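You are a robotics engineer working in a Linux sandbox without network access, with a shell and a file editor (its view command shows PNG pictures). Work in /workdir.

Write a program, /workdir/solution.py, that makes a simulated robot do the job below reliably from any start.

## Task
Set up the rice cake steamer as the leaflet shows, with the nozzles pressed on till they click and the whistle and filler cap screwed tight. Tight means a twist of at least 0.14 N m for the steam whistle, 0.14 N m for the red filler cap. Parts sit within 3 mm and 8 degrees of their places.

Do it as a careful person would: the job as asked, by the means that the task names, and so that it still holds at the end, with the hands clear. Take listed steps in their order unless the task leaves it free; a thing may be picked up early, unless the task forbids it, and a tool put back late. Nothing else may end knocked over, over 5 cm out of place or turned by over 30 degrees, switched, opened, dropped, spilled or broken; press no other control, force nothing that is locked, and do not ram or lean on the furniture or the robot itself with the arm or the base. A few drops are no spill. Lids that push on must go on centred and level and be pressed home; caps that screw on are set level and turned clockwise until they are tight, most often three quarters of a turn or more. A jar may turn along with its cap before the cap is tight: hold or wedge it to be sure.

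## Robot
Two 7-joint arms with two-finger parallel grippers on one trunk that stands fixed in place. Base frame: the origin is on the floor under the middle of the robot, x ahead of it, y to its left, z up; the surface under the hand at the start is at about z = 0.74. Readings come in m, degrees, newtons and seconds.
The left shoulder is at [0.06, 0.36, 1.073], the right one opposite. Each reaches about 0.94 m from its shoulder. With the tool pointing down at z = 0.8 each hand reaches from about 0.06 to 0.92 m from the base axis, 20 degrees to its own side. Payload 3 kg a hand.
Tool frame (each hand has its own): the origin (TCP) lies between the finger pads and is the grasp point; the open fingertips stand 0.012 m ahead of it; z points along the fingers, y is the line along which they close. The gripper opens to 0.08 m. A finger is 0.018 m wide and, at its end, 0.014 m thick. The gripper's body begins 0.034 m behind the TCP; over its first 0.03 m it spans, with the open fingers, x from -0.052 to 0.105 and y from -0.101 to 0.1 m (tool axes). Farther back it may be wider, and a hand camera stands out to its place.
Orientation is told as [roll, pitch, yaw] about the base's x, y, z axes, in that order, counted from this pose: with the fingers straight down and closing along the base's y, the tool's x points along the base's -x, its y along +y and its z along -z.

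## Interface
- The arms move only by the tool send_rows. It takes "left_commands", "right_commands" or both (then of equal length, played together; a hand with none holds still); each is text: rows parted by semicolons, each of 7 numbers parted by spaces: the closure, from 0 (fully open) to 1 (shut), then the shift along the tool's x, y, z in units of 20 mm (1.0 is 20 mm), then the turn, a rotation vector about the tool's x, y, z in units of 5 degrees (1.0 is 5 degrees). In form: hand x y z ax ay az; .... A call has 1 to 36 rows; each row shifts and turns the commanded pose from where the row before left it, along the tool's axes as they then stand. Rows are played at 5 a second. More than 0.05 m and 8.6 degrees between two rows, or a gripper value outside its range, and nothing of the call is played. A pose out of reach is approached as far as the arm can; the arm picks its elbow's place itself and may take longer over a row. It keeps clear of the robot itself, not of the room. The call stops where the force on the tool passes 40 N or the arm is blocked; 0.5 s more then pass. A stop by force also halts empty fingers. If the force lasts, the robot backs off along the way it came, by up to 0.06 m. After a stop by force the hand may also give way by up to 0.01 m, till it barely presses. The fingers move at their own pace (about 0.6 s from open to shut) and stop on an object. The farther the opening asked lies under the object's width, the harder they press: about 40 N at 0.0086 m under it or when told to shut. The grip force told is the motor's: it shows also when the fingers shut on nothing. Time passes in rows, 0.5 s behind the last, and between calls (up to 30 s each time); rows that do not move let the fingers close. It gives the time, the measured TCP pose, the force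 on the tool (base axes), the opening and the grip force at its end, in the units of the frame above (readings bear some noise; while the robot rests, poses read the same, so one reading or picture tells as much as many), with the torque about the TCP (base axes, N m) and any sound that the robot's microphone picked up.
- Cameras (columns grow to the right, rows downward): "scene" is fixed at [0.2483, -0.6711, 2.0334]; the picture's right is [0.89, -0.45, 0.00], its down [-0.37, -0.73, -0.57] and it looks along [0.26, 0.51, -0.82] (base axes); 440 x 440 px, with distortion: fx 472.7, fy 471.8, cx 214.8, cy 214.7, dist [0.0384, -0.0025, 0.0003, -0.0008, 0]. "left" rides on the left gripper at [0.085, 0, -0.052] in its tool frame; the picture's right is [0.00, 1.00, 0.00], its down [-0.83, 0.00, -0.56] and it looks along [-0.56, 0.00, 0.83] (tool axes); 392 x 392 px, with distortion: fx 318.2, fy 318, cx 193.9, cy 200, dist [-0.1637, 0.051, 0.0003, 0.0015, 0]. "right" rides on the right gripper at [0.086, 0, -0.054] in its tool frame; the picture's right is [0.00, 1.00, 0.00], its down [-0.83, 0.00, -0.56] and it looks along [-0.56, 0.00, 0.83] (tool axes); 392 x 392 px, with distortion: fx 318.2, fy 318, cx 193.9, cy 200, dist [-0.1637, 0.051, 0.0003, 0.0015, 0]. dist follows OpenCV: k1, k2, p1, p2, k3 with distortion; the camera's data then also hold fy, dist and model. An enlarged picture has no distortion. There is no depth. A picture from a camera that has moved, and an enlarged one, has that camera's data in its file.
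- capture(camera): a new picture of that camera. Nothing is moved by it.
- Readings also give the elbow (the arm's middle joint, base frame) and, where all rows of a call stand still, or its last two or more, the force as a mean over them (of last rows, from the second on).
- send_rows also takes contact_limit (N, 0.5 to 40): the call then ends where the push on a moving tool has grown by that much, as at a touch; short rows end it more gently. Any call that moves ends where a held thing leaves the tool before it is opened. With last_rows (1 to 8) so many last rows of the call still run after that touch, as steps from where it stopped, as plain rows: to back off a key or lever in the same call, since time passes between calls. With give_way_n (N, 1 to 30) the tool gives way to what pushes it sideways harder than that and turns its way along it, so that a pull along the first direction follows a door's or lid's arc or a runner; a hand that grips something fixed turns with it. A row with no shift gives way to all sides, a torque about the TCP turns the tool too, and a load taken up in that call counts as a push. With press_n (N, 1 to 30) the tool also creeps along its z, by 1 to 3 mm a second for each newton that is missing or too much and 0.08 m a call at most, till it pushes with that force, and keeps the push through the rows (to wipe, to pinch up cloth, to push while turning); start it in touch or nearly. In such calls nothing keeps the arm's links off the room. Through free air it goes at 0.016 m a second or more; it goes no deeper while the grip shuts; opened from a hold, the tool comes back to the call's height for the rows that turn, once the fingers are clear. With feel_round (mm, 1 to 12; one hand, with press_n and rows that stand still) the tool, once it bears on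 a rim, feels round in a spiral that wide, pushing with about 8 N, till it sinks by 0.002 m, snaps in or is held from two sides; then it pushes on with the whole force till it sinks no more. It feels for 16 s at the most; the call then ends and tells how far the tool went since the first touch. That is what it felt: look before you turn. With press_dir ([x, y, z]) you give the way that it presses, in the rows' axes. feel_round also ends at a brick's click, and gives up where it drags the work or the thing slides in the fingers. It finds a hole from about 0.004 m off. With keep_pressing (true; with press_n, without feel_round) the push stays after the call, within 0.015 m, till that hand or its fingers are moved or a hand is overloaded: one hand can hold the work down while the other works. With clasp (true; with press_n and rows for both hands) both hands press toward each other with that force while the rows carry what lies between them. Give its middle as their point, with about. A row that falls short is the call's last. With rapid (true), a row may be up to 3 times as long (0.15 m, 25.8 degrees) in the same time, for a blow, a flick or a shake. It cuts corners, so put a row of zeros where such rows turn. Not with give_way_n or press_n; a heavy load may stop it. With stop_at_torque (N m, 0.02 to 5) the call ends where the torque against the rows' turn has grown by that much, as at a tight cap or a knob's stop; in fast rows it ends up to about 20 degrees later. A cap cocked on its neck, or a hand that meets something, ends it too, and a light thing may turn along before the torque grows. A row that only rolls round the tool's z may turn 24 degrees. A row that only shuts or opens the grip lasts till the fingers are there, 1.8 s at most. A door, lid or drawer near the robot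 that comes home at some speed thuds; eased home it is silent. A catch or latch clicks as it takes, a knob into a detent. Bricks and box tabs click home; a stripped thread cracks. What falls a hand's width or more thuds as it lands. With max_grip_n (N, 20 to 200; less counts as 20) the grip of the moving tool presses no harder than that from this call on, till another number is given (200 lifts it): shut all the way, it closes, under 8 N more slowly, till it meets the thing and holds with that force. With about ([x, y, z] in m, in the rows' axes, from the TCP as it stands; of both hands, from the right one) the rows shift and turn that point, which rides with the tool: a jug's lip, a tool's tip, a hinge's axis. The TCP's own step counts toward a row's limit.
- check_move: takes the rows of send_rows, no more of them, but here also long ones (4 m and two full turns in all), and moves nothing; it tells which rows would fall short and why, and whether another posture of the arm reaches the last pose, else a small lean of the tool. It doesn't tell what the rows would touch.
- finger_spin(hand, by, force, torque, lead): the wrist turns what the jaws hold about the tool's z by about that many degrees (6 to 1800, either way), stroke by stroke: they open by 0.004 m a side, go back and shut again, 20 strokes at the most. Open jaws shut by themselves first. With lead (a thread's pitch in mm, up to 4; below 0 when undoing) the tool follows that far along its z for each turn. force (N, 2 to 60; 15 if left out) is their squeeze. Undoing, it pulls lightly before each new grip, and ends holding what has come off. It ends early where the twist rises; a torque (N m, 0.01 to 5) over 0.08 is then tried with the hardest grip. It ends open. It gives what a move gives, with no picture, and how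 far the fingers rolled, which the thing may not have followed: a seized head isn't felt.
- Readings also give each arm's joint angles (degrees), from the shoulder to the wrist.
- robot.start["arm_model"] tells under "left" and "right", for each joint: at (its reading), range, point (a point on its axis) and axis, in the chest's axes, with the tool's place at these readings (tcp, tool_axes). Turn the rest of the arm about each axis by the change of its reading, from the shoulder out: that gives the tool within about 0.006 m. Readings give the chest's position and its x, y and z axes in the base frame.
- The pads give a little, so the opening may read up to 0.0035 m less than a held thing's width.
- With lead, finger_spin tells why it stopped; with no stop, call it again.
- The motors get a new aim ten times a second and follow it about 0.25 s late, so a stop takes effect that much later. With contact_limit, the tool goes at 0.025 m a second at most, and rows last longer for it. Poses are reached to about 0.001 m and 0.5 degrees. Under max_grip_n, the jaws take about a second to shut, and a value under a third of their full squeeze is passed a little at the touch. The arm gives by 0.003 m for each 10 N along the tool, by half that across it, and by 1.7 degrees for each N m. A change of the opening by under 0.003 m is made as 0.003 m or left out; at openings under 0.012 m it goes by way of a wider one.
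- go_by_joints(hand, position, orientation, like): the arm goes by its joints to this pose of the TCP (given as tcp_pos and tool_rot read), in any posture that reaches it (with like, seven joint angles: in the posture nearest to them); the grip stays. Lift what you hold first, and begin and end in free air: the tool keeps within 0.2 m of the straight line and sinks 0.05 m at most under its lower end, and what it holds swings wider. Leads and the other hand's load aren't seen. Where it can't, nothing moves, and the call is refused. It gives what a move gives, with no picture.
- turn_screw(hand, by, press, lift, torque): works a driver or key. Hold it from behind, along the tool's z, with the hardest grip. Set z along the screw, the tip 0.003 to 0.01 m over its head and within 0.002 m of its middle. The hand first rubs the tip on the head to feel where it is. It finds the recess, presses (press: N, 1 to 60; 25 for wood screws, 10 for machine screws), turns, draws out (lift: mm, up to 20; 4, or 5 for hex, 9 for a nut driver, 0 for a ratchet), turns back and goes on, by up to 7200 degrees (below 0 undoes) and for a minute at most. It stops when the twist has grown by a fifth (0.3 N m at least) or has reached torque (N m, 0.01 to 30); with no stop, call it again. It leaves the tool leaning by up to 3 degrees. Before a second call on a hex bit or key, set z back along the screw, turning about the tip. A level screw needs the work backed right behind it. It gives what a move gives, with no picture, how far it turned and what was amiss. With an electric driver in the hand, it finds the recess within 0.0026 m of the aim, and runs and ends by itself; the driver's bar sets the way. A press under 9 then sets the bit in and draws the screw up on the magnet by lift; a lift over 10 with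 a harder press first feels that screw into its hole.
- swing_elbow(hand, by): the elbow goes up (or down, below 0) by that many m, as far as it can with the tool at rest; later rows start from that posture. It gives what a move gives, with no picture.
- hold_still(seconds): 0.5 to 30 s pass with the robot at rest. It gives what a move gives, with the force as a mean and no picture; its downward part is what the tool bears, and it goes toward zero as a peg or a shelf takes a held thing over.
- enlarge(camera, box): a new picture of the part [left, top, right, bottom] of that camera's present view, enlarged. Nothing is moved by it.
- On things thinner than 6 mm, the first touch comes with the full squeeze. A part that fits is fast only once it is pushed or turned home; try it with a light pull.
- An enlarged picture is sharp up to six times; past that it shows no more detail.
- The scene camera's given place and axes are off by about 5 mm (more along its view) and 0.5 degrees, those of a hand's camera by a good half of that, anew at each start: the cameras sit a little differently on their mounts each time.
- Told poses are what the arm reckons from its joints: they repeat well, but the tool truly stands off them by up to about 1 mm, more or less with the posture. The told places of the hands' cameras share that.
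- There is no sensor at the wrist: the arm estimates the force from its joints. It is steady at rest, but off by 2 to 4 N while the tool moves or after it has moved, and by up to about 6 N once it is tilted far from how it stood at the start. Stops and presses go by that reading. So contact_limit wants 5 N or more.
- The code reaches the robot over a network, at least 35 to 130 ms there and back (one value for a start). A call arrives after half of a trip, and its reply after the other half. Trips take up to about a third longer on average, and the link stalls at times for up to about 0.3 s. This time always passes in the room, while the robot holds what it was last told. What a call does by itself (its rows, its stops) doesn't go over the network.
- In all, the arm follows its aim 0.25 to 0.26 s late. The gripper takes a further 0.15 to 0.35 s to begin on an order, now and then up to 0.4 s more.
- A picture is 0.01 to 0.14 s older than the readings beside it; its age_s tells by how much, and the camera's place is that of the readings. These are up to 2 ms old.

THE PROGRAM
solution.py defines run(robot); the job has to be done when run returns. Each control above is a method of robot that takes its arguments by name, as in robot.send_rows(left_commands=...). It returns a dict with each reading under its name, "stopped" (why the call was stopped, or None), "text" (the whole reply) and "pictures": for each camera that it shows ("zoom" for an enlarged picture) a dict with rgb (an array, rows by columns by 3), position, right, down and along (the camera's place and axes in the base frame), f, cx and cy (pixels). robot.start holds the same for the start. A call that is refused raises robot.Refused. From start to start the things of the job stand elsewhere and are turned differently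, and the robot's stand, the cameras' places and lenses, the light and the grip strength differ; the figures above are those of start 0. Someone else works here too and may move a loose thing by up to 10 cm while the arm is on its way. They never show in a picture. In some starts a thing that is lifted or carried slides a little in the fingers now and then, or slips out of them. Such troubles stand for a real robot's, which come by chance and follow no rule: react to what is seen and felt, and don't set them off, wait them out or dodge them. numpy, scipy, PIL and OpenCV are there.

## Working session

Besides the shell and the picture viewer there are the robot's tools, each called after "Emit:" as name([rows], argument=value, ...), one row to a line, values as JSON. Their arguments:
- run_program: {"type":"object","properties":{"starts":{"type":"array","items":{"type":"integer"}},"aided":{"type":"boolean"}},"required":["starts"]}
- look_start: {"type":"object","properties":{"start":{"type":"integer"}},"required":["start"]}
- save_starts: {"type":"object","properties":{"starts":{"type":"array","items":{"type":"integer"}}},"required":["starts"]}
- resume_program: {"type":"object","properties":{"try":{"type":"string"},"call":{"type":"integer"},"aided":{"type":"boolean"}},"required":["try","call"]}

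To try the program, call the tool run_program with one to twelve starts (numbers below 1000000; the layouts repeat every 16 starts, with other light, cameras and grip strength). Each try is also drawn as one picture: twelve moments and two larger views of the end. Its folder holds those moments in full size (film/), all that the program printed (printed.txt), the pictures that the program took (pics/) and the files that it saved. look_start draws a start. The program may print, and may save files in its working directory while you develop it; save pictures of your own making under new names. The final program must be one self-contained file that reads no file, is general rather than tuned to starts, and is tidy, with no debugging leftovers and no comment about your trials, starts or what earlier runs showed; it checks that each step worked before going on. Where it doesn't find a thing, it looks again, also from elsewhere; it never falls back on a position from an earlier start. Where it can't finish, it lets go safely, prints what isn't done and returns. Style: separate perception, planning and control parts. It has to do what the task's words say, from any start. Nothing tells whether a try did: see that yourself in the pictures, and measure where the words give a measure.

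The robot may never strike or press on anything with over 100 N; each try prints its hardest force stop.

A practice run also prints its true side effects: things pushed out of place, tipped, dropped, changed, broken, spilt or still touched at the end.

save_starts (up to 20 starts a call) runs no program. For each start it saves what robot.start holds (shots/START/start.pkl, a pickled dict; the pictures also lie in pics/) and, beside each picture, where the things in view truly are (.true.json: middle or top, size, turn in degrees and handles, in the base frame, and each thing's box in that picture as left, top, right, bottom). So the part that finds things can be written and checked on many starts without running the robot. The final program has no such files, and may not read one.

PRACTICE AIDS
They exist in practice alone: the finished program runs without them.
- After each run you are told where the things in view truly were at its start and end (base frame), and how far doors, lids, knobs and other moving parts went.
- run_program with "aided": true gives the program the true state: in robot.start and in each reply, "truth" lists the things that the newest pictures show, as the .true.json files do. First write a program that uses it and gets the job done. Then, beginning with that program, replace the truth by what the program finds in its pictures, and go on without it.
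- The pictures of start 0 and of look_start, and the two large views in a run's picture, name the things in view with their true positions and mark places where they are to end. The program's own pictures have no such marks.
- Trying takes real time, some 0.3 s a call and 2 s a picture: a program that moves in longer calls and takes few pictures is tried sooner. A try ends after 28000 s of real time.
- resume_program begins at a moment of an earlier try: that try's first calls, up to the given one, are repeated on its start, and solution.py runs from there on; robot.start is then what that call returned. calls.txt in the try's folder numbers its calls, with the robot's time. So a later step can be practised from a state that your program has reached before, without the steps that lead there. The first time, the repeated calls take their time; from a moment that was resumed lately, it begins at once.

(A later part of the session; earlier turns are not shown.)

```bash
cd /workdir && cat src/00_head.py src/12_kinds.py src/50_arm.py src/60_job.py
```

```text
"""Sets up the rice cake steamer as its leaflet shows.

The order is: lid on the boiler, filler cap, whistle, four nozzles, four strainers, four moulds, pusher.

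The file has five parts: models (what the things look like), perception (where they are), planning
(how a hand can take and set them), control (moving the arms) and the job that ties these together.
Poses are 4 x 4 matrices in the base frame, lengths are metres and angles degrees unless noted.
"""
import contextlib
import functools
import itertools
from dataclasses import dataclass, replace

import cv2
import numpy as np
from scipy.ndimage import find_objects, maximum_filter1d
from scipy.spatial.transform import Rotation

MM = 0.001
X, Y, Z = np.eye(3)


def shift(x=0.0, y=0.0, z=0.0):
    pose = np.eye(4)
    pose[:3, 3] = x, y, z
    return pose


def turn(axis, degrees):
    pose = np.eye(4)
    pose[:3, :3] = cv2.Rodrigues(np.radians(degrees) * np.asarray(axis, float))[0]
    return pose


def inverse(pose):
    return np.linalg.inv(pose)


def transform(pose, points):
    return np.asarray(points) @ pose[:3, :3].T + pose[:3, 3]


def length(vectors):
    return np.linalg.norm(vectors, axis=-1)


def unit(vectors):
    return vectors / np.maximum(length(vectors), 1e-12)[..., None]


def heading(vector):
    return np.degrees(np.arctan2(vector[1], vector[0]))


def angle_between(a, b):
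    return np.degrees(np.arccos(np.clip(np.dot(unit(a), unit(b)), -1, 1)))


def tilt_of(pose):
    return angle_between(pose[:3, 2], Z)


def wrap(degrees):
    return (degrees + 180) % 360 - 180


def nudged(pose, change):
    """The pose shifted by change[:3] and turned about its own origin by the rotation vector change[3:]."""
    result = pose.copy()
    result[:3, :3] = Rotation.from_rotvec(change[3:]).as_matrix() @ pose[:3, :3]
    result[:3, 3] += change[:3]
    return result


def difference(pose, start):
    """The change that nudges start onto pose."""
    spin = Rotation.from_matrix(pose[:3, :3] @ start[:3, :3].T).as_rotvec()
    return np.r_[pose[:3, 3] - start[:3, 3], spin]


def disc(radius):
    return cv2.getStructuringElement(cv2.MORPH_ELLIPSE, (2 * int(radius) + 1,) * 2)
@dataclass(eq=False)
class Kind:
    """A sort of thing. Its frame has z up along its axis and the origin under its foot. Given in mm."""
    name: str
    shape: Shape
    tint: tuple
    face: tuple = ()            # big things: (x, half length, half width, z) of what shows from above
    rests: tuple = (0,)         # the tilts in which it can lie on a level surface
    bore: tuple = ()            # (radius, height) of an edge in its foot, if both ends have the same outline
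    sway: float = 10            # the tilt from which it comes back to standing; 0 if it needs a holder
    grips: tuple = ()           # (height, width) of the places where the pads can hold it
    grip_axis: tuple = (0, 0)
    seats: tuple = ()           # (x, y, z) of its places, on the lid or (the lid's own) on the boiler
    sinks: float = 0            # how far it goes down from meeting its place to being home
    enters: float = 6           # under which height over its home it must first bear, if it has gone in
    fixing: str = 'set'         # 'set', 'press' or 'screw'
    travel: float = 0           # how far it goes down in being pressed or screwed on
    pitch: float = 0            # of its thread


@dataclass(eq=False)
class Thing:
    kind: Kind
    pose: np.ndarray

    @property
    def body(self):
        return self.kind.shape, self.pose

    @property
    def middle(self):
        return transform(self.pose, self.kind.shape.middle)

    @property
    def flipped(self):
        return self.pose @ shift(*2 * self.kind.shape.middle) @ turn(X, 180)


def resting(shape, tilt):
    """The pose in which the body, tilted about y, lies on the plane z = 0 with its middle over the origin."""
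    pose = turn(Y, tilt)
    return shift(*-transform(pose, shape.middle)[:2], -transform(pose, shape.corners)[:, 2].min()) @ pose


def lid_shape():
    stubs = [(x, STUB_Y) for x in STUB_XS]
    posts = [(stub, [(5.8, 0), (5.8, 6.8), (4.3, 8.7)]) for stub in stubs]
    posts += [(KNOB, [(9, 0), (11.7, 12), (11.7, 22), (9.5, 25)]),
              (NECK, [(11.55, 0), (11.55, 10), (10.3, 11.5)]),
              (TUBE, [(9.65, 0), (9.65, 30.1)]),
              (STUD, [(3.5, 0), (3.5, 8.5), (2.5, 10)])]
    rings = [(stub, z, r) for stub in stubs for z, r in ((0, 5.6), (8.7, 3.8))]
    rings += [(NECK, 0, 11.55), (NECK, 11.5, 9.8), (TUBE, 0, 9.65), (TUBE, 30.1, 9.65), (TUBE, 30.1, 7.45),
              (KNOB, 23.5, 11)]
    return Shape(cones=[cone for at, profile in posts for cone in lathe([(r, PLATE + z) for r, z in profile], *at)],
                 boxes=[(-134, 134, -69, 69, SKIRT, PLATE), (-128, 128, -63, 63, 0, SKIRT)],
                 rings=[(*at, PLATE + z, r) for at, z, r in rings],
                 lines=rectangle(134, 69, PLATE, 2))


def leaflet_shape():
    """A folded card: its face rises from the front edge at x = 0, and a prop stands behind it."""
    slope = np.tan(np.radians(60))
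    steps = [(x, x + 12, -210, 210, max(x * slope - 10, 0), 5 + x * slope) for x in range(0, 165, 6)]
    sides = [(0, y, 5, 165, y, 5 + 165 * slope) for y in (-210, 210)]
    return Shape(boxes=[*steps, (165, 215, -210, 210, 0, 290), (10, 215, -210, 210, 0, 4)],
                 lines=[(0, -210, 5, 0, 210, 5), *sides])


def turned_part(profile, rings, dots=None):
    return Shape(lathe(profile), rings=[(0, 0, z, r) for r, z in rings], dots=dots)


# Tints: the lowest and highest log(green / red), log(green / blue) and brightness.
GREEN = ((0.25, 0.0, 0), (2.0, 2.0, 1))
STEEL = ((-0.22, -0.3, 0), (0.2, 0.3, 1))
SILVER = ((-0.2, -0.25, 0.27), (0.2, 0.3, 1))
BRASS = ((-0.8, 0.6, 0.12), (0.15, 4.0, 1))
BAMBOO = ((-0.35, 0.35, 0.08), (0.15, 1.4, 1))
WOOD = ((-0.8, 0.2, 0.08), (-0.25, 1.0, 1))
RED = ((-4.0, -0.3, 0.15), (-0.8, 0.5, 1))
TINTS = (GREEN, STEEL, SILVER, BRASS, BAMBOO, WOOD, RED)

TABLE_Z = 0.74
SKIRT, PLATE, FOOT = 8, 10.3, 11.1      # heights on the lid: its rim's underside, its top, the feet of its parts
STUB_XS, STUB_Y = (-90, -30, 30, 90), -32
KNOB, NECK, STUD, TUBE = (0, 18), (-90, 33), (55, 33), (108, 36)
RACK_HOLES = (-100, -50, 0, 50, 100)

BOILER = Kind('boiler', tint=STEEL, face=(0, 132, 67, 85), shape=Shape(
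    boxes=[(-132, 132, -67, 67, 0, 85), (-148, 148, -30, 30, 55, 75)],
    lines=rectangle(132, 67, 85, 6) + rectangle(129, 64, 85, 6)))
RACK = Kind('rack', tint=WOOD, face=(0, 125, 28, 24), shape=Shape(
    boxes=[(-125, 125, -28, 28, 0, 24)], lines=rectangle(125, 28, 24, 2),
    rings=[(x, 0, 24, 5.9) for x in RACK_HOLES]))
LEAFLET = Kind('leaflet', leaflet_shape(), STEEL, face=(60, 60, 215, 8))
LID = Kind('lid', lid_shape(), STEEL, face=(0, 134, 69, PLATE),
           grips=((25, 23.4),), grip_axis=KNOB, seats=((0, 0, 85 - SKIRT),), sinks=SKIRT, enters=3.5)
CAP = Kind('filler cap',
           turned_part([(16.5, 0), (17.1, 1), (17.1, 13), (16.2, 14.2)], [(16.2, 14.2), (16.5, 0), (12.3, 0)]),
           RED, rests=(0, 90, 180), bore=(12.3, 0), sway=30, grips=((11, 34.2), (5, 34.2)),
           seats=((*NECK, FOOT),), sinks=10.5, enters=8, fixing='screw', travel=4, pitch=2)
WHISTLE = Kind('whistle',
               turned_part([(12.4, 0), (12.4, 12.1), (7.35, 12.1), (7.35, 56.1), (4, 60)],
                           [(12.3, 0), (12.3, 12.1), (4, 60), (7.35, 56.1), (4.3, 0)]),
               BRASS, rests=(0, 96.5), grips=((44, 14.7),),
               seats=((*STUD, FOOT),), sinks=9, enters=7.5, fixing='screw', travel=3.5, pitch=1.2)
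NOZZLE = Kind('nozzle',
              turned_part([(21, 0), (21, 3.5), (13.5, 3.5), (13.5, 15.5), (12.4, 18.5)],
                          [(21, 0), (21, 3.5), (12.4, 18.5), (7.4, 18.5), (7.4, 0)]),
              BRASS, rests=(0, 120, 180), sway=45, grips=((13.8, 27), (17.5, 27), (2, 42)),
              seats=tuple((x, STUB_Y, FOOT) for x in STUB_XS), sinks=8, enters=8, fixing='press', travel=5.5)
STRAINER = Kind('strainer',
                turned_part([(4.6, 0), (5.7, 1.5), (5.7, 7), (12.8, 7), (12.8, 14), (11.8, 17)],
                            [(11.8, 17), (12.8, 7), (4.6, 0)], dots=(17, 9.2, 12)),
                SILVER, rests=(0, 41, 90, 180), grips=((15, 25.6), (10, 25.6)),
                seats=tuple((x, STUB_Y, FOOT + 11.5) for x in STUB_XS), sinks=7)
MOULD = Kind('mould', turned_part([(19, 0), (19, 72)], [(19, 72), (15.45, 72), (19, 0), (15.6, 0)]),
             BAMBOO, rests=(0, 90), bore=(14.3, 2), grips=((61, 38), (11, 38)),
             seats=tuple((x, STUB_Y, FOOT + 3.5) for x in STUB_XS), sinks=25)
PUSHER = Kind('pusher',
              turned_part([(4, 0), (5.45, 2), (5.45, 86), (7.5, 86), (8.9, 89), (8.9, 116), (7.5, 118)],
                          [(8.6, 116.7), (8.35, 87.8)]),
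              WOOD, rests=(0, 88), sway=0, grips=((104, 17.8),), seats=((*TUBE, FOOT),), sinks=29)
BIG_THINGS = (BOILER, LID, RACK, LEAFLET)
PARTS = (CAP, WHISTLE, NOZZLE, STRAINER, MOULD, PUSHER)
STEPS = [(kind, seat) for kind in (LID, *PARTS) for seat in kind.seats]     # in the leaflet's order

FULL_OPENING = 0.08
PAD_MIDDLE = 3.5 * MM
FINGERS_DOWN = turn(Y, 180)
NOMINAL_MOUNT = shift(0.0862, 0, -0.0543) @ turn(Y, -34.23) @ turn(Z, 90)
PICTURE_SIZE = 392
PAD_BOXES = ((0, 262, 120, 382), (272, 262, 392, 382))     # where the open pads show in the hand's picture


def finger_boxes(opening):
    half = opening / 2 / MM
    return [(-x, x, *sorted((side * (half + y0), side * (half + y1))), z0, z1) for side in (-1, 1)
            for x, y0, y1, z0, z1 in ((9, 0, 14.5, -6, 12.3), (10, 7, 21, -14, -5), (11, 10, 27, -40, -13))]


def pad_edges(opening):
    """The edges of the finger pads in the tool's frame."""
    half = opening / 2 / MM
    edges = [(8.75, 9.4, -5, 8.75, 9.4, 9), (-8.75, 1, -5.18, -8.75, 6.5, -5.18), (8.75, 1, 9.89, 8.75, 7.5, 9.89),
             (8, 8, -5.6, -8, 8, -5.6), (8.75, 1, -5.1, 8.75, 6.5, -5.1)]
    return Shape(boxes=[(-0.1, 0.1) * 3], lines=[(x0, side * (half + y0), z0, x1, side * (half + y1), z1)
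                                                 for side in (-1, 1) for x0, y0, z0, x1, y1, z1 in edges])


GRIPPER_BODY = Shape(boxes=[(-22, 22, -102, 102, -100, -33), (-31, 31, -45, 45, -100, -70),
                            (-53, -20, -18, 18, -84, -44), (-38, 38, -86, 0, -155, -108), (-6, 6, 0, 104, -128, -100),
                            (72, 112, -16, 16, -76, -56), (78, 106, -16, 16, -82, -50), (82, 100, -16, 16, -86, -46),
                            (20, 60, -16, 16, -108, -72), (55, 90, -16, 16, -96, -60)],
                     cones=lathe([(47, -268), (47, -100)]))
WRIST_BALL = 0.07 * np.array([(x, y, -np.sqrt(1 - x * x - y * y))       # the lower half of a ball as thick as the arm
                              for x, y in itertools.product(np.linspace(-0.99, 0.99, 11), repeat=2) if x * x + y * y < 1])
# ======================================================================================================
# Control
# ======================================================================================================

class Trouble(Exception):
    """A step has not worked out as it was planned."""


class Replan(Trouble):
    """A close look has corrected what the plan was made for."""


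class Arm:
    """One arm with its gripper and its camera."""
    GIVE = 0.4 * MM     # how far the tool stays behind its aim for each newton that it pushes with
    COMPLAINTS = ('out of reach', 'leant on something')

    def __init__(self, robot, side):
        self.robot, self.side = robot, side
        self.chain = Chain(robot.start, side)
        self.mount = NOMINAL_MOUNT
        self.heard = set()              # the sounds since this was last cleared
        self.read(robot.start)
        self.aim = self.pose            # the commanded pose, from which the next row starts
        self.opening = FULL_OPENING     # the commanded opening

    def read(self, reply):
        self.pose = shift(*reply[f'{self.side}_tcp_pos'])
        self.pose[:3, :3] = Rotation.from_euler('xyz', reply[f'{self.side}_tool_rot'], degrees=True).as_matrix()
        self.pose = self.pose @ FINGERS_DOWN
        self.width = reply[f'{self.side}_gripper_width']
        self.force = np.array(reply[f'{self.side}_wrist_force'])
        self.moment = np.array(reply[f'{self.side}_moment'])
        self.stopped = reply['stopped'] or next((words for words in self.COMPLAINTS if words in reply['text']), None)
        self.heard.update(line for line in reply['text'].splitlines() if line.startswith('heard'))

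    def follow(self, poses, **options):
        """Plays one row for each pose. Tells whether the tool got to the last one."""
        for first in range(0, len(poses), 36):
            rows = []
            for pose in poses[first:first + 36]:
                step = difference(inverse(self.aim) @ pose, np.eye(4))
                rows.append([1 - self.opening / FULL_OPENING, *step[:3] / 0.02, *np.degrees(step[3:]) / 5])
                self.aim = pose
            text = '; '.join(' '.join(f'{value:.5f}' for value in row) for row in rows)
            self.read(self.robot.send_rows(**{f'{self.side}_commands': text}, **options))
            if self.stopped:
                self.aim = self.pose
                return False
            error = difference(self.pose, self.aim)
            self.aim = nudged(self.aim, error * np.clip(1 - 0.5 * MM / (length(error[:3]) + 1e-9), 0.25, 1))
        return True

    def travel(self, poses):
        """Goes through free air."""
        if poses and not self.follow([*poses, poses[-1]]):
            raise Trouble(f'the {self.side} arm did not get where it was sent ({self.stopped})')

    def go(self, pose, step=0.03):
        self.travel(self.chain.between(self.aim, pose, step))

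    def feel(self, pose, limit=8, step=5 * MM):
        """Goes slowly and stops at a touch. Tells whether the tool got to the pose."""
        return self.follow([*self.chain.between(self.aim, pose, step, 3), pose], contact_limit=limit)

    def press(self, force, seconds=1.0, **options):
        """Pushes straight down, and eases off again."""
        down = [float(value) for value in -self.aim[2, :3]]
        self.follow([self.aim] * round(5 * seconds), press_n=force, press_dir=down, **options)
        self.aim = shift(z=-self.GIVE * max(self.force[2], 0)) @ self.pose
        self.follow([self.pose] * 2)

    def straighten(self):
        """Brings the elbow back up, from where long moves let it wander."""
        like = self.chain.postures(self.aim[None])[0][0]
        if np.isfinite(like).all():
            orientation = Rotation.from_matrix((self.aim @ FINGERS_DOWN)[:3, :3]).as_euler('xyz', degrees=True)
            with contextlib.suppress(self.robot.Refused):
                self.read(self.robot.go_by_joints(hand=self.side, position=self.aim[:3, 3].tolist(),
                                                  orientation=orientation.tolist(), like=like.tolist()))

    def set_jaws(self, opening, **options):
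        self.opening = min(opening, FULL_OPENING)
        aim = self.aim
        self.follow([aim, aim], **options)
        self.aim = aim

    def shut(self, force=200):
        self.set_jaws(0, max_grip_n=force)

    def twist(self, steps, enough=np.inf):
        """Rolls the tool clockwise in small steps. Gives the torque (N m) against each of them."""
        torques = []
        while len(torques) < steps and not (len(torques) > 3 and np.mean(torques[-4:]) > enough):
            self.follow([self.aim @ turn(Z, 2.5)] * 2)
            torques.append(self.moment[2])
        return torques

    def spin(self, degrees, **options):
        self.read(self.robot.finger_spin(hand=self.side, by=degrees, **options))
        self.aim, self.opening = self.pose, min(self.width, FULL_OPENING)

    def picture(self, box):
        box = [float(value) for value in np.clip(box, 0, PICTURE_SIZE)]
        return self.robot.enlarge(camera=self.side, box=box)['pictures']['zoom']

    def view(self, picture):
        return View(picture, self.pose @ self.mount, [(Shape(boxes=finger_boxes(self.width)), self.pose)])

    def look_around(self):
        """The camera's whole view, at twice its plain sharpness."""
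        halves = ((0, PICTURE_SIZE / 2 + 4), (PICTURE_SIZE / 2 - 4, PICTURE_SIZE))
        return self.view(stitched([self.picture((left, top, right, bottom))
                                   for left, right in halves for top, bottom in halves]))

    def look_at(self, *bodies, margin=12 * MM):
        """An enlarged view of the (shape, pose) bodies."""
        lens = self.robot.start['pictures'][self.side]
        back = inverse(self.pose @ self.mount)
        local = np.vstack([transform(back @ pose, shape.corners) for shape, pose in bodies])
        depths = np.maximum(local[:, 2:], 0.03)
        slopes = np.clip(np.vstack([local[:, :2] - margin, local[:, :2] + margin]) / np.tile(depths, (2, 1)), -0.7, 0.7)
        pixels = (lens['cx'], lens['cy']) + lens['f'] * slopes * (1 + lens['dist'][0] * slopes ** 2)
        half = np.clip(np.ptp(pixels, axis=0).max() / 2, PICTURE_SIZE / 12, PICTURE_SIZE / 2)
        middle = np.clip((pixels.min(0) + pixels.max(0)) / 2, half, PICTURE_SIZE - half)
        return self.view(self.picture([*middle - half, *middle + half]))

    def calibrate(self):
        """Measures how the camera sits on the hand. Tells whether that worked."""
        self.set_jaws(FULL_OPENING)
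        mount = camera_mount([self.picture(box) for box in PAD_BOXES], self.width)
        if mount is not None:
            self.mount = mount
        return mount is not None
# ======================================================================================================
# The job
# ======================================================================================================

class Job:
    """Goes through the leaflet's steps. After a trouble it frees the hands, takes stock and tries again."""
    TROUBLES_A_STEP = 6
    TRANSFERS_A_TRY = 8

    def __init__(self, robot):
        self.worker = Worker(robot)
        self.scene, self.planner = self.worker.scene, self.worker.planner
        self.troubles = {step: [] for step in STEPS}
        self.failures = (Trouble, robot.Refused)
        self.wary = False       # whether things may have been moved unseen since the last survey

    def next_step(self):
        """The first open step that has not been given up and whose part has something to go onto."""
        return next((step for step in STEPS if not self.scene.done(step) and self.scene.ready(*step)
                     and len(self.troubles[step]) < self.TROUBLES_A_STEP), None)

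    def choose(self, kind, seat):
        """The next transfer, planned on a close look at the thing that it takes."""
        if not self.scene.loose(kind):
            raise Trouble(f'no {kind.name} is to be seen')
        inspected = []
        while True:
            choices = [thing for thing in inspected if thing.kind is kind], self.scene.loose(kind)
            transfers = (self.planner.next_transfer(things, seat) for things in choices if things)
            transfer = next((transfer for transfer in transfers if transfer.thing), None)
            if not transfer:
                raise Trouble(f'no hand can get at the {kind.name}')
            if transfer.thing in inspected:
                return transfer
            self.worker.inspect(transfer, self.wary)
            inspected.append(transfer.thing)

    def carry_out(self, transfer, seat):
        worker = self.worker
        if transfer.ending == 'slide':
            worker.slide(transfer)
        elif transfer.ending == 'set down':
            worker.pick_up(transfer)
            worker.set_down()
        else:
            if transfer.thing.kind is LID:
                worker.sight_boiler(transfer)
            worker.pick_up(transfer)
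            worker.mount(seat)

    def bring(self, kind, seat):
        for _ in range(self.TRANSFERS_A_TRY):
            transfer = self.choose(kind, seat)
            self.wary = True
            with contextlib.suppress(Replan):
                self.carry_out(transfer, seat)
            if (kind, seat) in self.scene.mounted:
                return
        raise Trouble(f'the {kind.name} cannot be taken so that it goes in')

    def do(self, kind, seat):
        if any(big in self.scene.missing() for big in BIG_THINGS):
            raise Trouble('the steamer and what stands by it are not all to be seen')
        if (kind, seat) not in self.scene.mounted:
            self.bring(kind, seat)
        if not self.scene.done((kind, seat)):
            self.worker.fasten(self.scene.mounted[kind, seat], seat)

    def free_hands(self):
        worker = self.worker
        for _ in range(2):
            with contextlib.suppress(*self.failures):
                if worker.held and worker.arm.width > 3 * MM:
                    worker.set_down()
        with contextlib.suppress(*self.failures):
            worker.let_go()

    def take_stock(self):
        self.wary = False
        with contextlib.suppress(*self.failures):
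            self.worker.survey()

    def run(self):
        self.take_stock()
        while step := self.next_step():
            try:
                self.do(*step)
                if not self.next_step() and not self.worker.review():
                    raise Trouble('not all parts are as they were left')
            except self.failures as trouble:
                print(f'Trouble with the {step[0].name}: {trouble}.')
                self.troubles[step].append(trouble)
                self.free_hands()
                self.take_stock()

    def report(self):
        undone = [step for step in STEPS if not self.scene.done(step)]
        for kind, seat in undone:
            number = f' {kind.seats.index(seat) + 1}' if len(kind.seats) > 1 else ''
            print(f'Not done: {kind.name}{number} ({(self.troubles[kind, seat] or ["its base is missing"])[-1]}).')
        if not undone:
            print('The steamer is set up.')


def run(robot):
    job = Job(robot)
    job.run()
    job.report()
```

```bash
cd /workdir && cat src/20_view.py src/25_locate.py src/35_scene.py
```

```text
# ======================================================================================================
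# Perception
# ======================================================================================================

class View:
    """An undistorted picture, the pose of its camera, and the bodies that ride in front of that camera."""

    def __init__(self, picture, camera, blockers=()):
        self.rgb = np.ascontiguousarray(picture['rgb'], np.uint8)
        self.focal = picture['f']
        self.centre = np.array([picture['cx'], picture['cy']]) - 0.5
        self.size = np.array(self.rgb.shape[1::-1])
        self.camera = camera
        self.eye = camera[:3, 3]
        self.blockers = list(blockers)
        smooth = cv2.GaussianBlur(self.rgb.astype(np.float32) / 255, (0, 0), 0.8)
        self.lab = cv2.cvtColor(smooth, cv2.COLOR_RGB2Lab)
        self.masks = {}

    def has(self, tint):
        """Which pixels are of the tint."""
        if not self.masks:
            red, green, blue = cv2.split(cv2.GaussianBlur(self.rgb.astype(np.float32) / 255, (0, 0), 1.2) + 0.03)
            tints = cv2.merge([np.log(green / red), np.log(green / blue), np.minimum(np.maximum(red, green) - 0.03, 1)])
            self.masks = {each: cv2.inRange(tints, *np.array(each, float)) > 0 for each in TINTS}
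        return self.masks[tint]

    def project(self, points):
        local = (points - self.eye) @ self.camera[:3, :3]
        return self.centre + self.focal * local[..., :2] / np.maximum(local[..., 2:], 0.005)

    def ray(self, pixels):
        pixels = np.asarray(pixels, float)
        local = np.concatenate([(pixels - self.centre) / self.focal, np.ones_like(pixels[..., :1])], -1)
        return unit(local @ self.camera[:3, :3].T)

    def at_height(self, pixels, z):
        rays = self.ray(pixels)
        return self.eye + rays * (z - self.eye[2]) / np.minimum(rays[..., 2:], -1e-3)

    def inside(self, pixels, border=0):
        return np.all((pixels >= border) & (pixels <= self.size - 1 - border), -1)

    def pixel_size(self, points):
        return np.maximum((points - self.eye) @ self.camera[:3, 2], 0.02) / self.focal

    def shows(self, points, others=(), border=4):
        """Which of the points lie in the picture with none of the (shape, pose) bodies before them."""
        shown = self.inside(self.project(points), border)
        for shape, pose in [*self.blockers, *others]:
            back = inverse(pose)
            shown[shown] = ~shape.hides(transform(back, points[shown]), transform(back, self.eye), 0.8 * MM)
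        return shown

    def outline(self, shape, pose, corner=0, size=None):
        """The pixels that the body covers, in the whole picture or in a square window of it."""
        mask = np.zeros((size, size) if size else self.rgb.shape[:2], np.uint8)
        for hull in shape.hulls:
            pixels = np.clip(self.project(transform(pose, hull)) - corner, -3000, 3000)
            cv2.fillConvexPoly(mask, cv2.convexHull(np.int32(pixels * 8)), 1, shift=3)
        return mask


def sample(image, pixels):
    """The image's values at an array (rows, columns, 2) of pixel places."""
    return cv2.remap(image, pixels.astype(np.float32), None, cv2.INTER_LINEAR, borderMode=cv2.BORDER_REPLICATE)


def dottedness(shape, pose, view, shifts=np.zeros((1, 3))):
    """How clearly the body's ring of holes shows after each of the shifts, from 0 to 1; a half if it faces away."""
    if unit(view.eye - pose[:3, 3]) @ pose[:3, 2] < 0.35:
        return np.full(len(shifts), 0.5)
    z, radius, count = shape.dots
    rings = transform(pose, circle(0, 0, z * MM, radius * MM, 4 * count)) + shifts[:, None]
    power = np.abs(np.fft.rfft(sample(view.lab, view.project(rings))[..., 0])) ** 2
    return np.minimum(1.2 * power[:, count - 1:count + 2].sum(1) / (power[:, 2:].sum(1) + 1000), 1)


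class Trace:
    """The edges of a body that one view should show, and the search for them in that view."""
    LEAST_CONTRAST = 1.2

    def __init__(self, shape, pose, view, others):
        self.shape, self.view = shape, view
        self.pixel = float(view.pixel_size(transform(pose, shape.middle)))
        spacing = max(3 * self.pixel, MM, shape.radius / 70)
        points, directions = shape.edges(transform(inverse(pose), view.eye), spacing)
        shown = view.shows(transform(pose, points), others)
        self.points, self.directions = points[shown], directions[shown]
        self.share = shown.sum() / (len(shown) + 1)     # of the edges that nothing hides or cuts off

    def pixels(self, pose):
        return self.view.project(transform(pose, self.points))

    def normals(self, pose):
        ahead = self.view.project(transform(pose, self.points + 0.1 * MM * self.directions))
        return unit(ahead - self.pixels(pose))[:, ::-1] * (-1, 1)

    def contrast(self, pose, width):
        """The colour's rate of change across each edge point, at offsets of up to width pixels."""
        normals = self.normals(pose)
        offsets = np.arange(-np.ceil(width) - 1, np.ceil(width) + 1.1, 0.5)
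        places = self.pixels(pose)[:, None] + offsets[:, None] * normals[:, None]
        along = (normals[:, ::-1] * (-1, 1))[:, None]
        colours = sum(sample(self.view.lab, places + k * along) for k in (-1.2, 0, 1.2)) / 3
        return offsets[1:-1], length(colours[:, 2:] - colours[:, :-2])

    def shift_scores(self, pose, shifts, blur):
        """How well the edges match the picture after each of the shifts."""
        normals, pixels = self.normals(pose), self.pixels(pose)
        moved = self.view.project(transform(pose, self.points) + shifts[:, None])
        across = np.einsum('sij,ij->si', moved - pixels, normals)
        offsets, contrast = self.contrast(pose, np.abs(across).max() + 1)
        spread = max(2 * blur / self.pixel, 1.0)
        peaks = np.where(local_peaks(contrast), np.tanh((contrast / 4) ** 2) + contrast / 20, 0).astype(np.float32)
        score = cv2.dilate(peaks, np.ones((1, 2 * int(spread / 2) + 1), np.uint8))
        score = cv2.GaussianBlur(score, (2 * int(2 * spread) + 1, 1), spread / 2)
        index = np.clip(np.rint((across - offsets[0]) * 2).astype(int), 0, len(offsets) - 1)
        scores = score[np.arange(len(pixels)), index].sum(1)
        return scores * (1 + dottedness(self.shape, pose, self.view, shifts)) if self.shape.dots else scores

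    def matches(self, pose, slack):
        """For each edge point the offset (pixels) of the likeliest edge near it, and that edge's contrast."""
        width = max(slack / self.pixel, 1.5)
        offsets, contrast = self.contrast(pose, width + 0.5)
        liking = np.where(local_peaks(contrast) & (contrast > self.LEAST_CONTRAST), contrast, 0)
        best = (liking * np.exp(-(offsets / width) ** 2)).argmax(1).clip(1, len(offsets) - 2)
        rows = np.arange(len(best))
        before, peak, after = (contrast[rows, best + k] for k in (-1, 0, 1))
        fine = np.clip(0.25 * (after - before) / np.maximum(2 * peak - before - after, 1e-6), -0.25, 0.25)
        return offsets[best] + fine, liking[rows, best]


def local_peaks(values):
    peaks = np.zeros(values.shape, bool)
    peaks[:, 1:-1] = (values[:, 1:-1] >= values[:, :-2]) & (values[:, 1:-1] > values[:, 2:])
    return peaks


@dataclass
class Fit:
    pose: np.ndarray
    support: float = 0.0    # the share of the expected edge points that the pictures show
    count: int = 0          # the number of expected edge points


def freedom(shifts=(0, 0, 0), turns=(0, 0, 0), axes=np.eye(3)):
    """How far a pose may be off along (mm) and about (degrees) the axes: one column for each way."""
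    both = np.kron(np.eye(2), axes) * np.r_[np.multiply(shifts, MM), np.radians(turns)]
    return both[:, length(both.T) > 0]


def fit_edges(shape, guess, views, ways, search=0.0, others=(), slack=1.5 * MM):
    """Moves the body from the guess, within the ways that it is free in, until its edges lie on the pictures'.

    With search, it first tries all shifts up to that size along the first two ways.
    """
    def traced(pose):
        return [t for t in (Trace(shape, pose, view, others) for view in views) if len(t.points) > 3]

    def posed(amounts):
        return nudged(guess @ shift(*shape.middle), ways @ amounts) @ shift(*-shape.middle)

    amounts = np.zeros(ways.shape[1])
    traces = traced(guess)
    if search and traces:
        steps = np.linspace(-search, search, 2 * int(np.clip(search / (0.5 * MM), 3, 15)) + 1)
        grid = np.array(list(itertools.product(steps, steps))) / length(ways.T[:2])
        scores = sum(t.shift_scores(guess, grid @ ways[:3, :2].T, steps[1] - steps[0]) for t in traces)
        amounts[:2] = grid[scores.argmax()]
        traces = traced(posed(amounts))
    if not traces:
        return Fit(guess)
    for width in slack * np.array([1, 1, 0.7, 0.5, 0.35, 0.3]):
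        pose = posed(amounts)
        tried = [posed(amounts + 1e-3 * step) for step in np.eye(len(amounts))]
        normal, pull = np.eye(len(amounts)), -amounts
        for trace in traces:
            offsets, contrast = trace.matches(pose, width)
            pixels, normals = trace.pixels(pose), trace.normals(pose)
            slopes = np.array([np.einsum('ij,ij->i', trace.pixels(p) - pixels, normals) for p in tried]).T * 1e3
            tolerance = max(0.5 * width / trace.pixel, 0.7)
            noise = max(0.3 * MM / trace.pixel, 1.0)
            weights = np.tanh((contrast / 4) ** 2) / (1 + (offsets / tolerance) ** 2) / noise ** 2
            normal = normal + slopes.T @ (weights[:, None] * slopes)
            pull = pull + slopes.T @ (weights * offsets)
        amounts = amounts + np.linalg.solve(normal, pull)
    pose, hits = posed(amounts), []
    for trace in traces:
        offsets, contrast = trace.matches(pose, 0.5 * MM)
        hits.extend((contrast > 0) & (np.abs(offsets) < max(0.45 * MM / trace.pixel, 1.0)))
    return Fit(pose, float(np.mean(hits)), len(hits))
def stitched(tiles):
    """One picture out of enlarged tiles of the same view."""
    focal = tiles[0]['f']
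    scales = [focal / tile['f'] for tile in tiles]
    centres = [np.array([tile['cx'], tile['cy']]) * scale for tile, scale in zip(tiles, scales)]
    centre = np.max(centres, 0)
    ends = [centre - c + np.multiply(t['rgb'].shape[1::-1], s) for t, s, c in zip(tiles, scales, centres)]
    width, height = np.max(ends, 0).astype(int)
    rgb = np.zeros((height, width, 3), np.uint8)
    for i, (tile, scale, own) in enumerate(zip(tiles, scales, centres)):
        placing = np.c_[scale * np.eye(2), centre - own + (scale - 1) / 2]
        cv2.warpAffine(np.ascontiguousarray(tile['rgb'], np.uint8), placing, (width, height), rgb,
                       borderMode=cv2.BORDER_TRANSPARENT if i else cv2.BORDER_REPLICATE)
    return {'rgb': rgb, 'f': focal, 'cx': centre[0], 'cy': centre[1]}


def camera_mount(pictures, opening):
    """The hand camera's true pose in the tool's frame, from where it sees the finger pads."""
    pads, views = pad_edges(opening), [View(picture, NOMINAL_MOUNT) for picture in pictures]
    toward = unit(-NOMINAL_MOUNT[:3, 3])
    axes = np.c_[Y, np.cross(toward, Y), toward]
    rough = max((fit_edges(pads, shift(*toward * depth * MM), views, freedom((4, 4, 2), (0.3,) * 3, axes), 11 * MM)
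                 for depth in range(-11, 12, 2)), key=lambda fit: fit.support * fit.count)
    fit = fit_edges(pads, rough.pose, views, freedom((4, 4, 4), (1, 1, 1), axes), slack=0.7 * MM)
    return inverse(fit.pose) @ NOMINAL_MOUNT if fit.support > 0.6 else None


def locate(thing, views, others, search=8 * MM):
    """Where a resting thing is. It is taken to be at its last known pose, unless a pose near that fits clearly better."""
    ways, middle = freedom((5, 5, 1), (0.3, 0.3, 4)), shift(*thing.middle)
    steady = fit_edges(*thing.body, views, ways, 0, others)
    if steady.support > 0.93:
        return steady
    swings = (0, -7, 7, -14, 14) if 10 < tilt_of(thing.pose) < 170 else (0,)
    moved = max((fit_edges(thing.kind.shape, middle @ turn(Z, swing) @ inverse(middle) @ thing.pose,
                           views, ways, search, others) for swing in swings), key=lambda fit: fit.support)
    return moved if moved.support > steady.support + 0.04 else steady


def is_seated(thing, view, others):
    """Whether a part that should be on its seat shows there, neither too high nor askew."""
    fits = [fit_edges(*thing.body, [view], freedom((2, 2, 1), (1, 1, 0)), search, others) for search in (0, 3 * MM)]
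    fit = max(fits, key=lambda fit: fit.support)
    aside = np.cross(Thing(thing.kind, fit.pose).middle - thing.middle, unit(thing.middle - view.eye))
    return fit.support > 0.6 and length(aside) < 3.5 * MM and tilt_of(fit.pose) < 8


def locate_held(thing, view, tool, others):
    """Where a held thing is. It may have slid or swung between the pads, which one view shows less sharply."""
    axes = tool[:3, [0, 2, 1]]
    steady = fit_edges(*thing.body, [view], freedom((0.5, 0.2, 0.5), (0.5, 0.5, 0.5), axes), others=others, slack=MM)
    swings = [turn(Y, angle) for angle in (0, -8, 8, -18, 18)] + [turn(X, -7), turn(X, 7)]
    slid = max((fit_edges(thing.kind.shape, tool @ swing @ inverse(tool) @ thing.pose, [view],
                          freedom((3, 3, 1), (1, 3, 5), axes), 8 * MM, others) for swing in swings),
               key=lambda fit: fit.support * min(fit.count, steady.count + 1))
    return slid if slid.support * min(slid.count / (steady.count + 1), 1) > steady.support + 0.08 else steady


def is_reversed(thing, view):
    """Whether the view shows that a part with two like ends lies the other way round than was thought."""
    for pose in (thing.pose, thing.flipped) if thing.kind.bore else ():
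        eye = transform(inverse(pose), view.eye)
        if unit(eye)[2] < -0.55:
            radius, height = np.multiply(thing.kind.bore, MM)
            far_side = pose @ turn(Z, heading(-eye) - 70)
            arcs = np.array([circle(0, 0, height, radius + out * MM, 154)[:60] for out in np.arange(0.9, -4.1, -0.15)])
            colours = sample(view.lab, view.project(transform(far_side, arcs))).reshape(len(arcs), 10, 6, 3).mean(2)
            steps = length(colours[4:] - colours[:-4]).mean(1)
            return (steps[:9].max() > 1.6 * np.median(steps[12:]) + 1.2) != (pose is thing.pose)
    return False
class Scene:
    """What is known of the table and of the things on it."""

    def __init__(self):
        self.table = None
        self.things = []
        self.mounted = {}       # (kind, seat): the thing that sits there
        self.fast = set()       # those of them that need no more pressing or screwing
        self.first_seen = {}    # kind: where its middle was

    def the(self, kind):
        return next((thing for thing in self.things if thing.kind is kind), None)

    def steamer(self):
        return [self.the(BOILER), *self.mounted.values()]

    def loose(self, *kinds):
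        return [thing for thing in self.things if thing.kind in kinds and thing not in self.steamer()]

    def place(self, kind, seat):
        return self.the(BOILER if kind is LID else LID).pose @ shift(*np.multiply(seat, MM))

    def bearer(self, kind, seat):
        """The thing that a part goes onto."""
        nozzle = self.mounted.get((NOZZLE, (*seat[:2], FOOT)))
        return self.the(BOILER) if kind is LID else nozzle or self.the(LID)

    def ready(self, kind, seat):
        """Whether all that lies under the seat is in place."""
        under = [step for step in STEPS[:STEPS.index((kind, seat))] if step[0] is LID or step[1][:2] == seat[:2]]
        return all(map(self.done, under))

    def covered(self, kind, seat):
        return any(step in self.mounted and step[1][:2] == seat[:2] for step in STEPS[STEPS.index((kind, seat)) + 1:])

    def done(self, step):
        return self.mounted.get(step) in self.fast

    def mount(self, thing, seat, fast):
        self.mounted[thing.kind, seat] = thing
        self.things += [thing] * (thing not in self.things)
        if fast:
            self.fast.add(thing)

    def topmost(self, thing):
        """The loose part that lies on the thing, or else the thing itself."""
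        lowest = transform(thing.pose, thing.kind.shape.corners)[:, 2].min()
        for other in self.loose(*PARTS):
            points = transform(other.pose, other.kind.shape.corners)
            if points[:, 2].min() > lowest + 5 * MM > thing.kind.shape.distance(
                    transform(inverse(thing.pose), points)).min() + lowest:
                return other
        return thing

    def move(self, thing, pose):
        """Notes a thing's new pose. What belongs to the steamer slides as one."""
        if thing not in self.steamer():
            thing.pose = pose
            return
        spin = turn(Z, heading(pose[:3, 0]) - heading(thing.pose[:3, 0]))
        change = shift(*pose[:2, 3]) @ spin @ shift(*-thing.pose[:2, 3])
        for each in self.steamer():
            each.pose = change @ each.pose

    def glimpse(self, thing, pose):
        """Notes a pose that was seen from afar. That tells of the steamer only if it has clearly been moved."""
        gap = transform(pose, thing.kind.shape.corners)[:, 2].min() - TABLE_Z
        if gap < 3 * MM and thing.kind is not PUSHER:
            pose = shift(z=-gap) @ pose
        if thing not in self.mounted.values():
            thing.pose = pose
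        elif length(transform(pose - thing.pose, thing.kind.shape.corners)[:, :2]).max() > 5 * MM:
            self.move(thing, pose)

    def missing(self):
        return [kind for kind in (*BIG_THINGS, *PARTS)
                if sum(thing.kind is kind for thing in self.things) < max(len(kind.seats), 1)]

    def survey(self, views):
        """Finds all things anew in views of the whole table."""
        self.table = find_table(views) if self.table is None else self.table
        if self.table is None:
            return
        found = []
        if self.mounted:
            lid = self.the(LID)
            fit = locate(lid, views, bodies(self.steamer(), lid))
            seen = fit if fit.support > 0.5 else find_big(LID, views, self.table, [], feet=(LID.seats[0][2],))
            if seen:
                self.glimpse(lid, seen.pose)
            found = self.steamer()
        for kind in (LEAFLET, RACK) if self.mounted else (LEAFLET, LID, BOILER, RACK):
            found += filter(None, [find_big(kind, views, self.table, bodies(found))])
        self.things = found + PartFinder(views, self.table, found).find()
        for thing in self.things:
            self.glimpse(thing, thing.pose)
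            self.first_seen.setdefault(thing.kind, thing.middle)

    def refresh(self, view):
        """Corrects the places of the things in a near view. Gives those that are not where they were."""
        gone = []
        for thing in [self.the(LID), *self.loose(RACK, *PARTS)] + [self.the(BOILER)] * (not self.mounted):
            others = bodies(self.things, thing)
            if Trace(*thing.body, view, others).share > 0.7:
                fit = locate(thing, [view], others)
                if fit.support > 0.55:
                    self.glimpse(thing, fit.pose)
                else:
                    gone.append(thing)
        return gone
```

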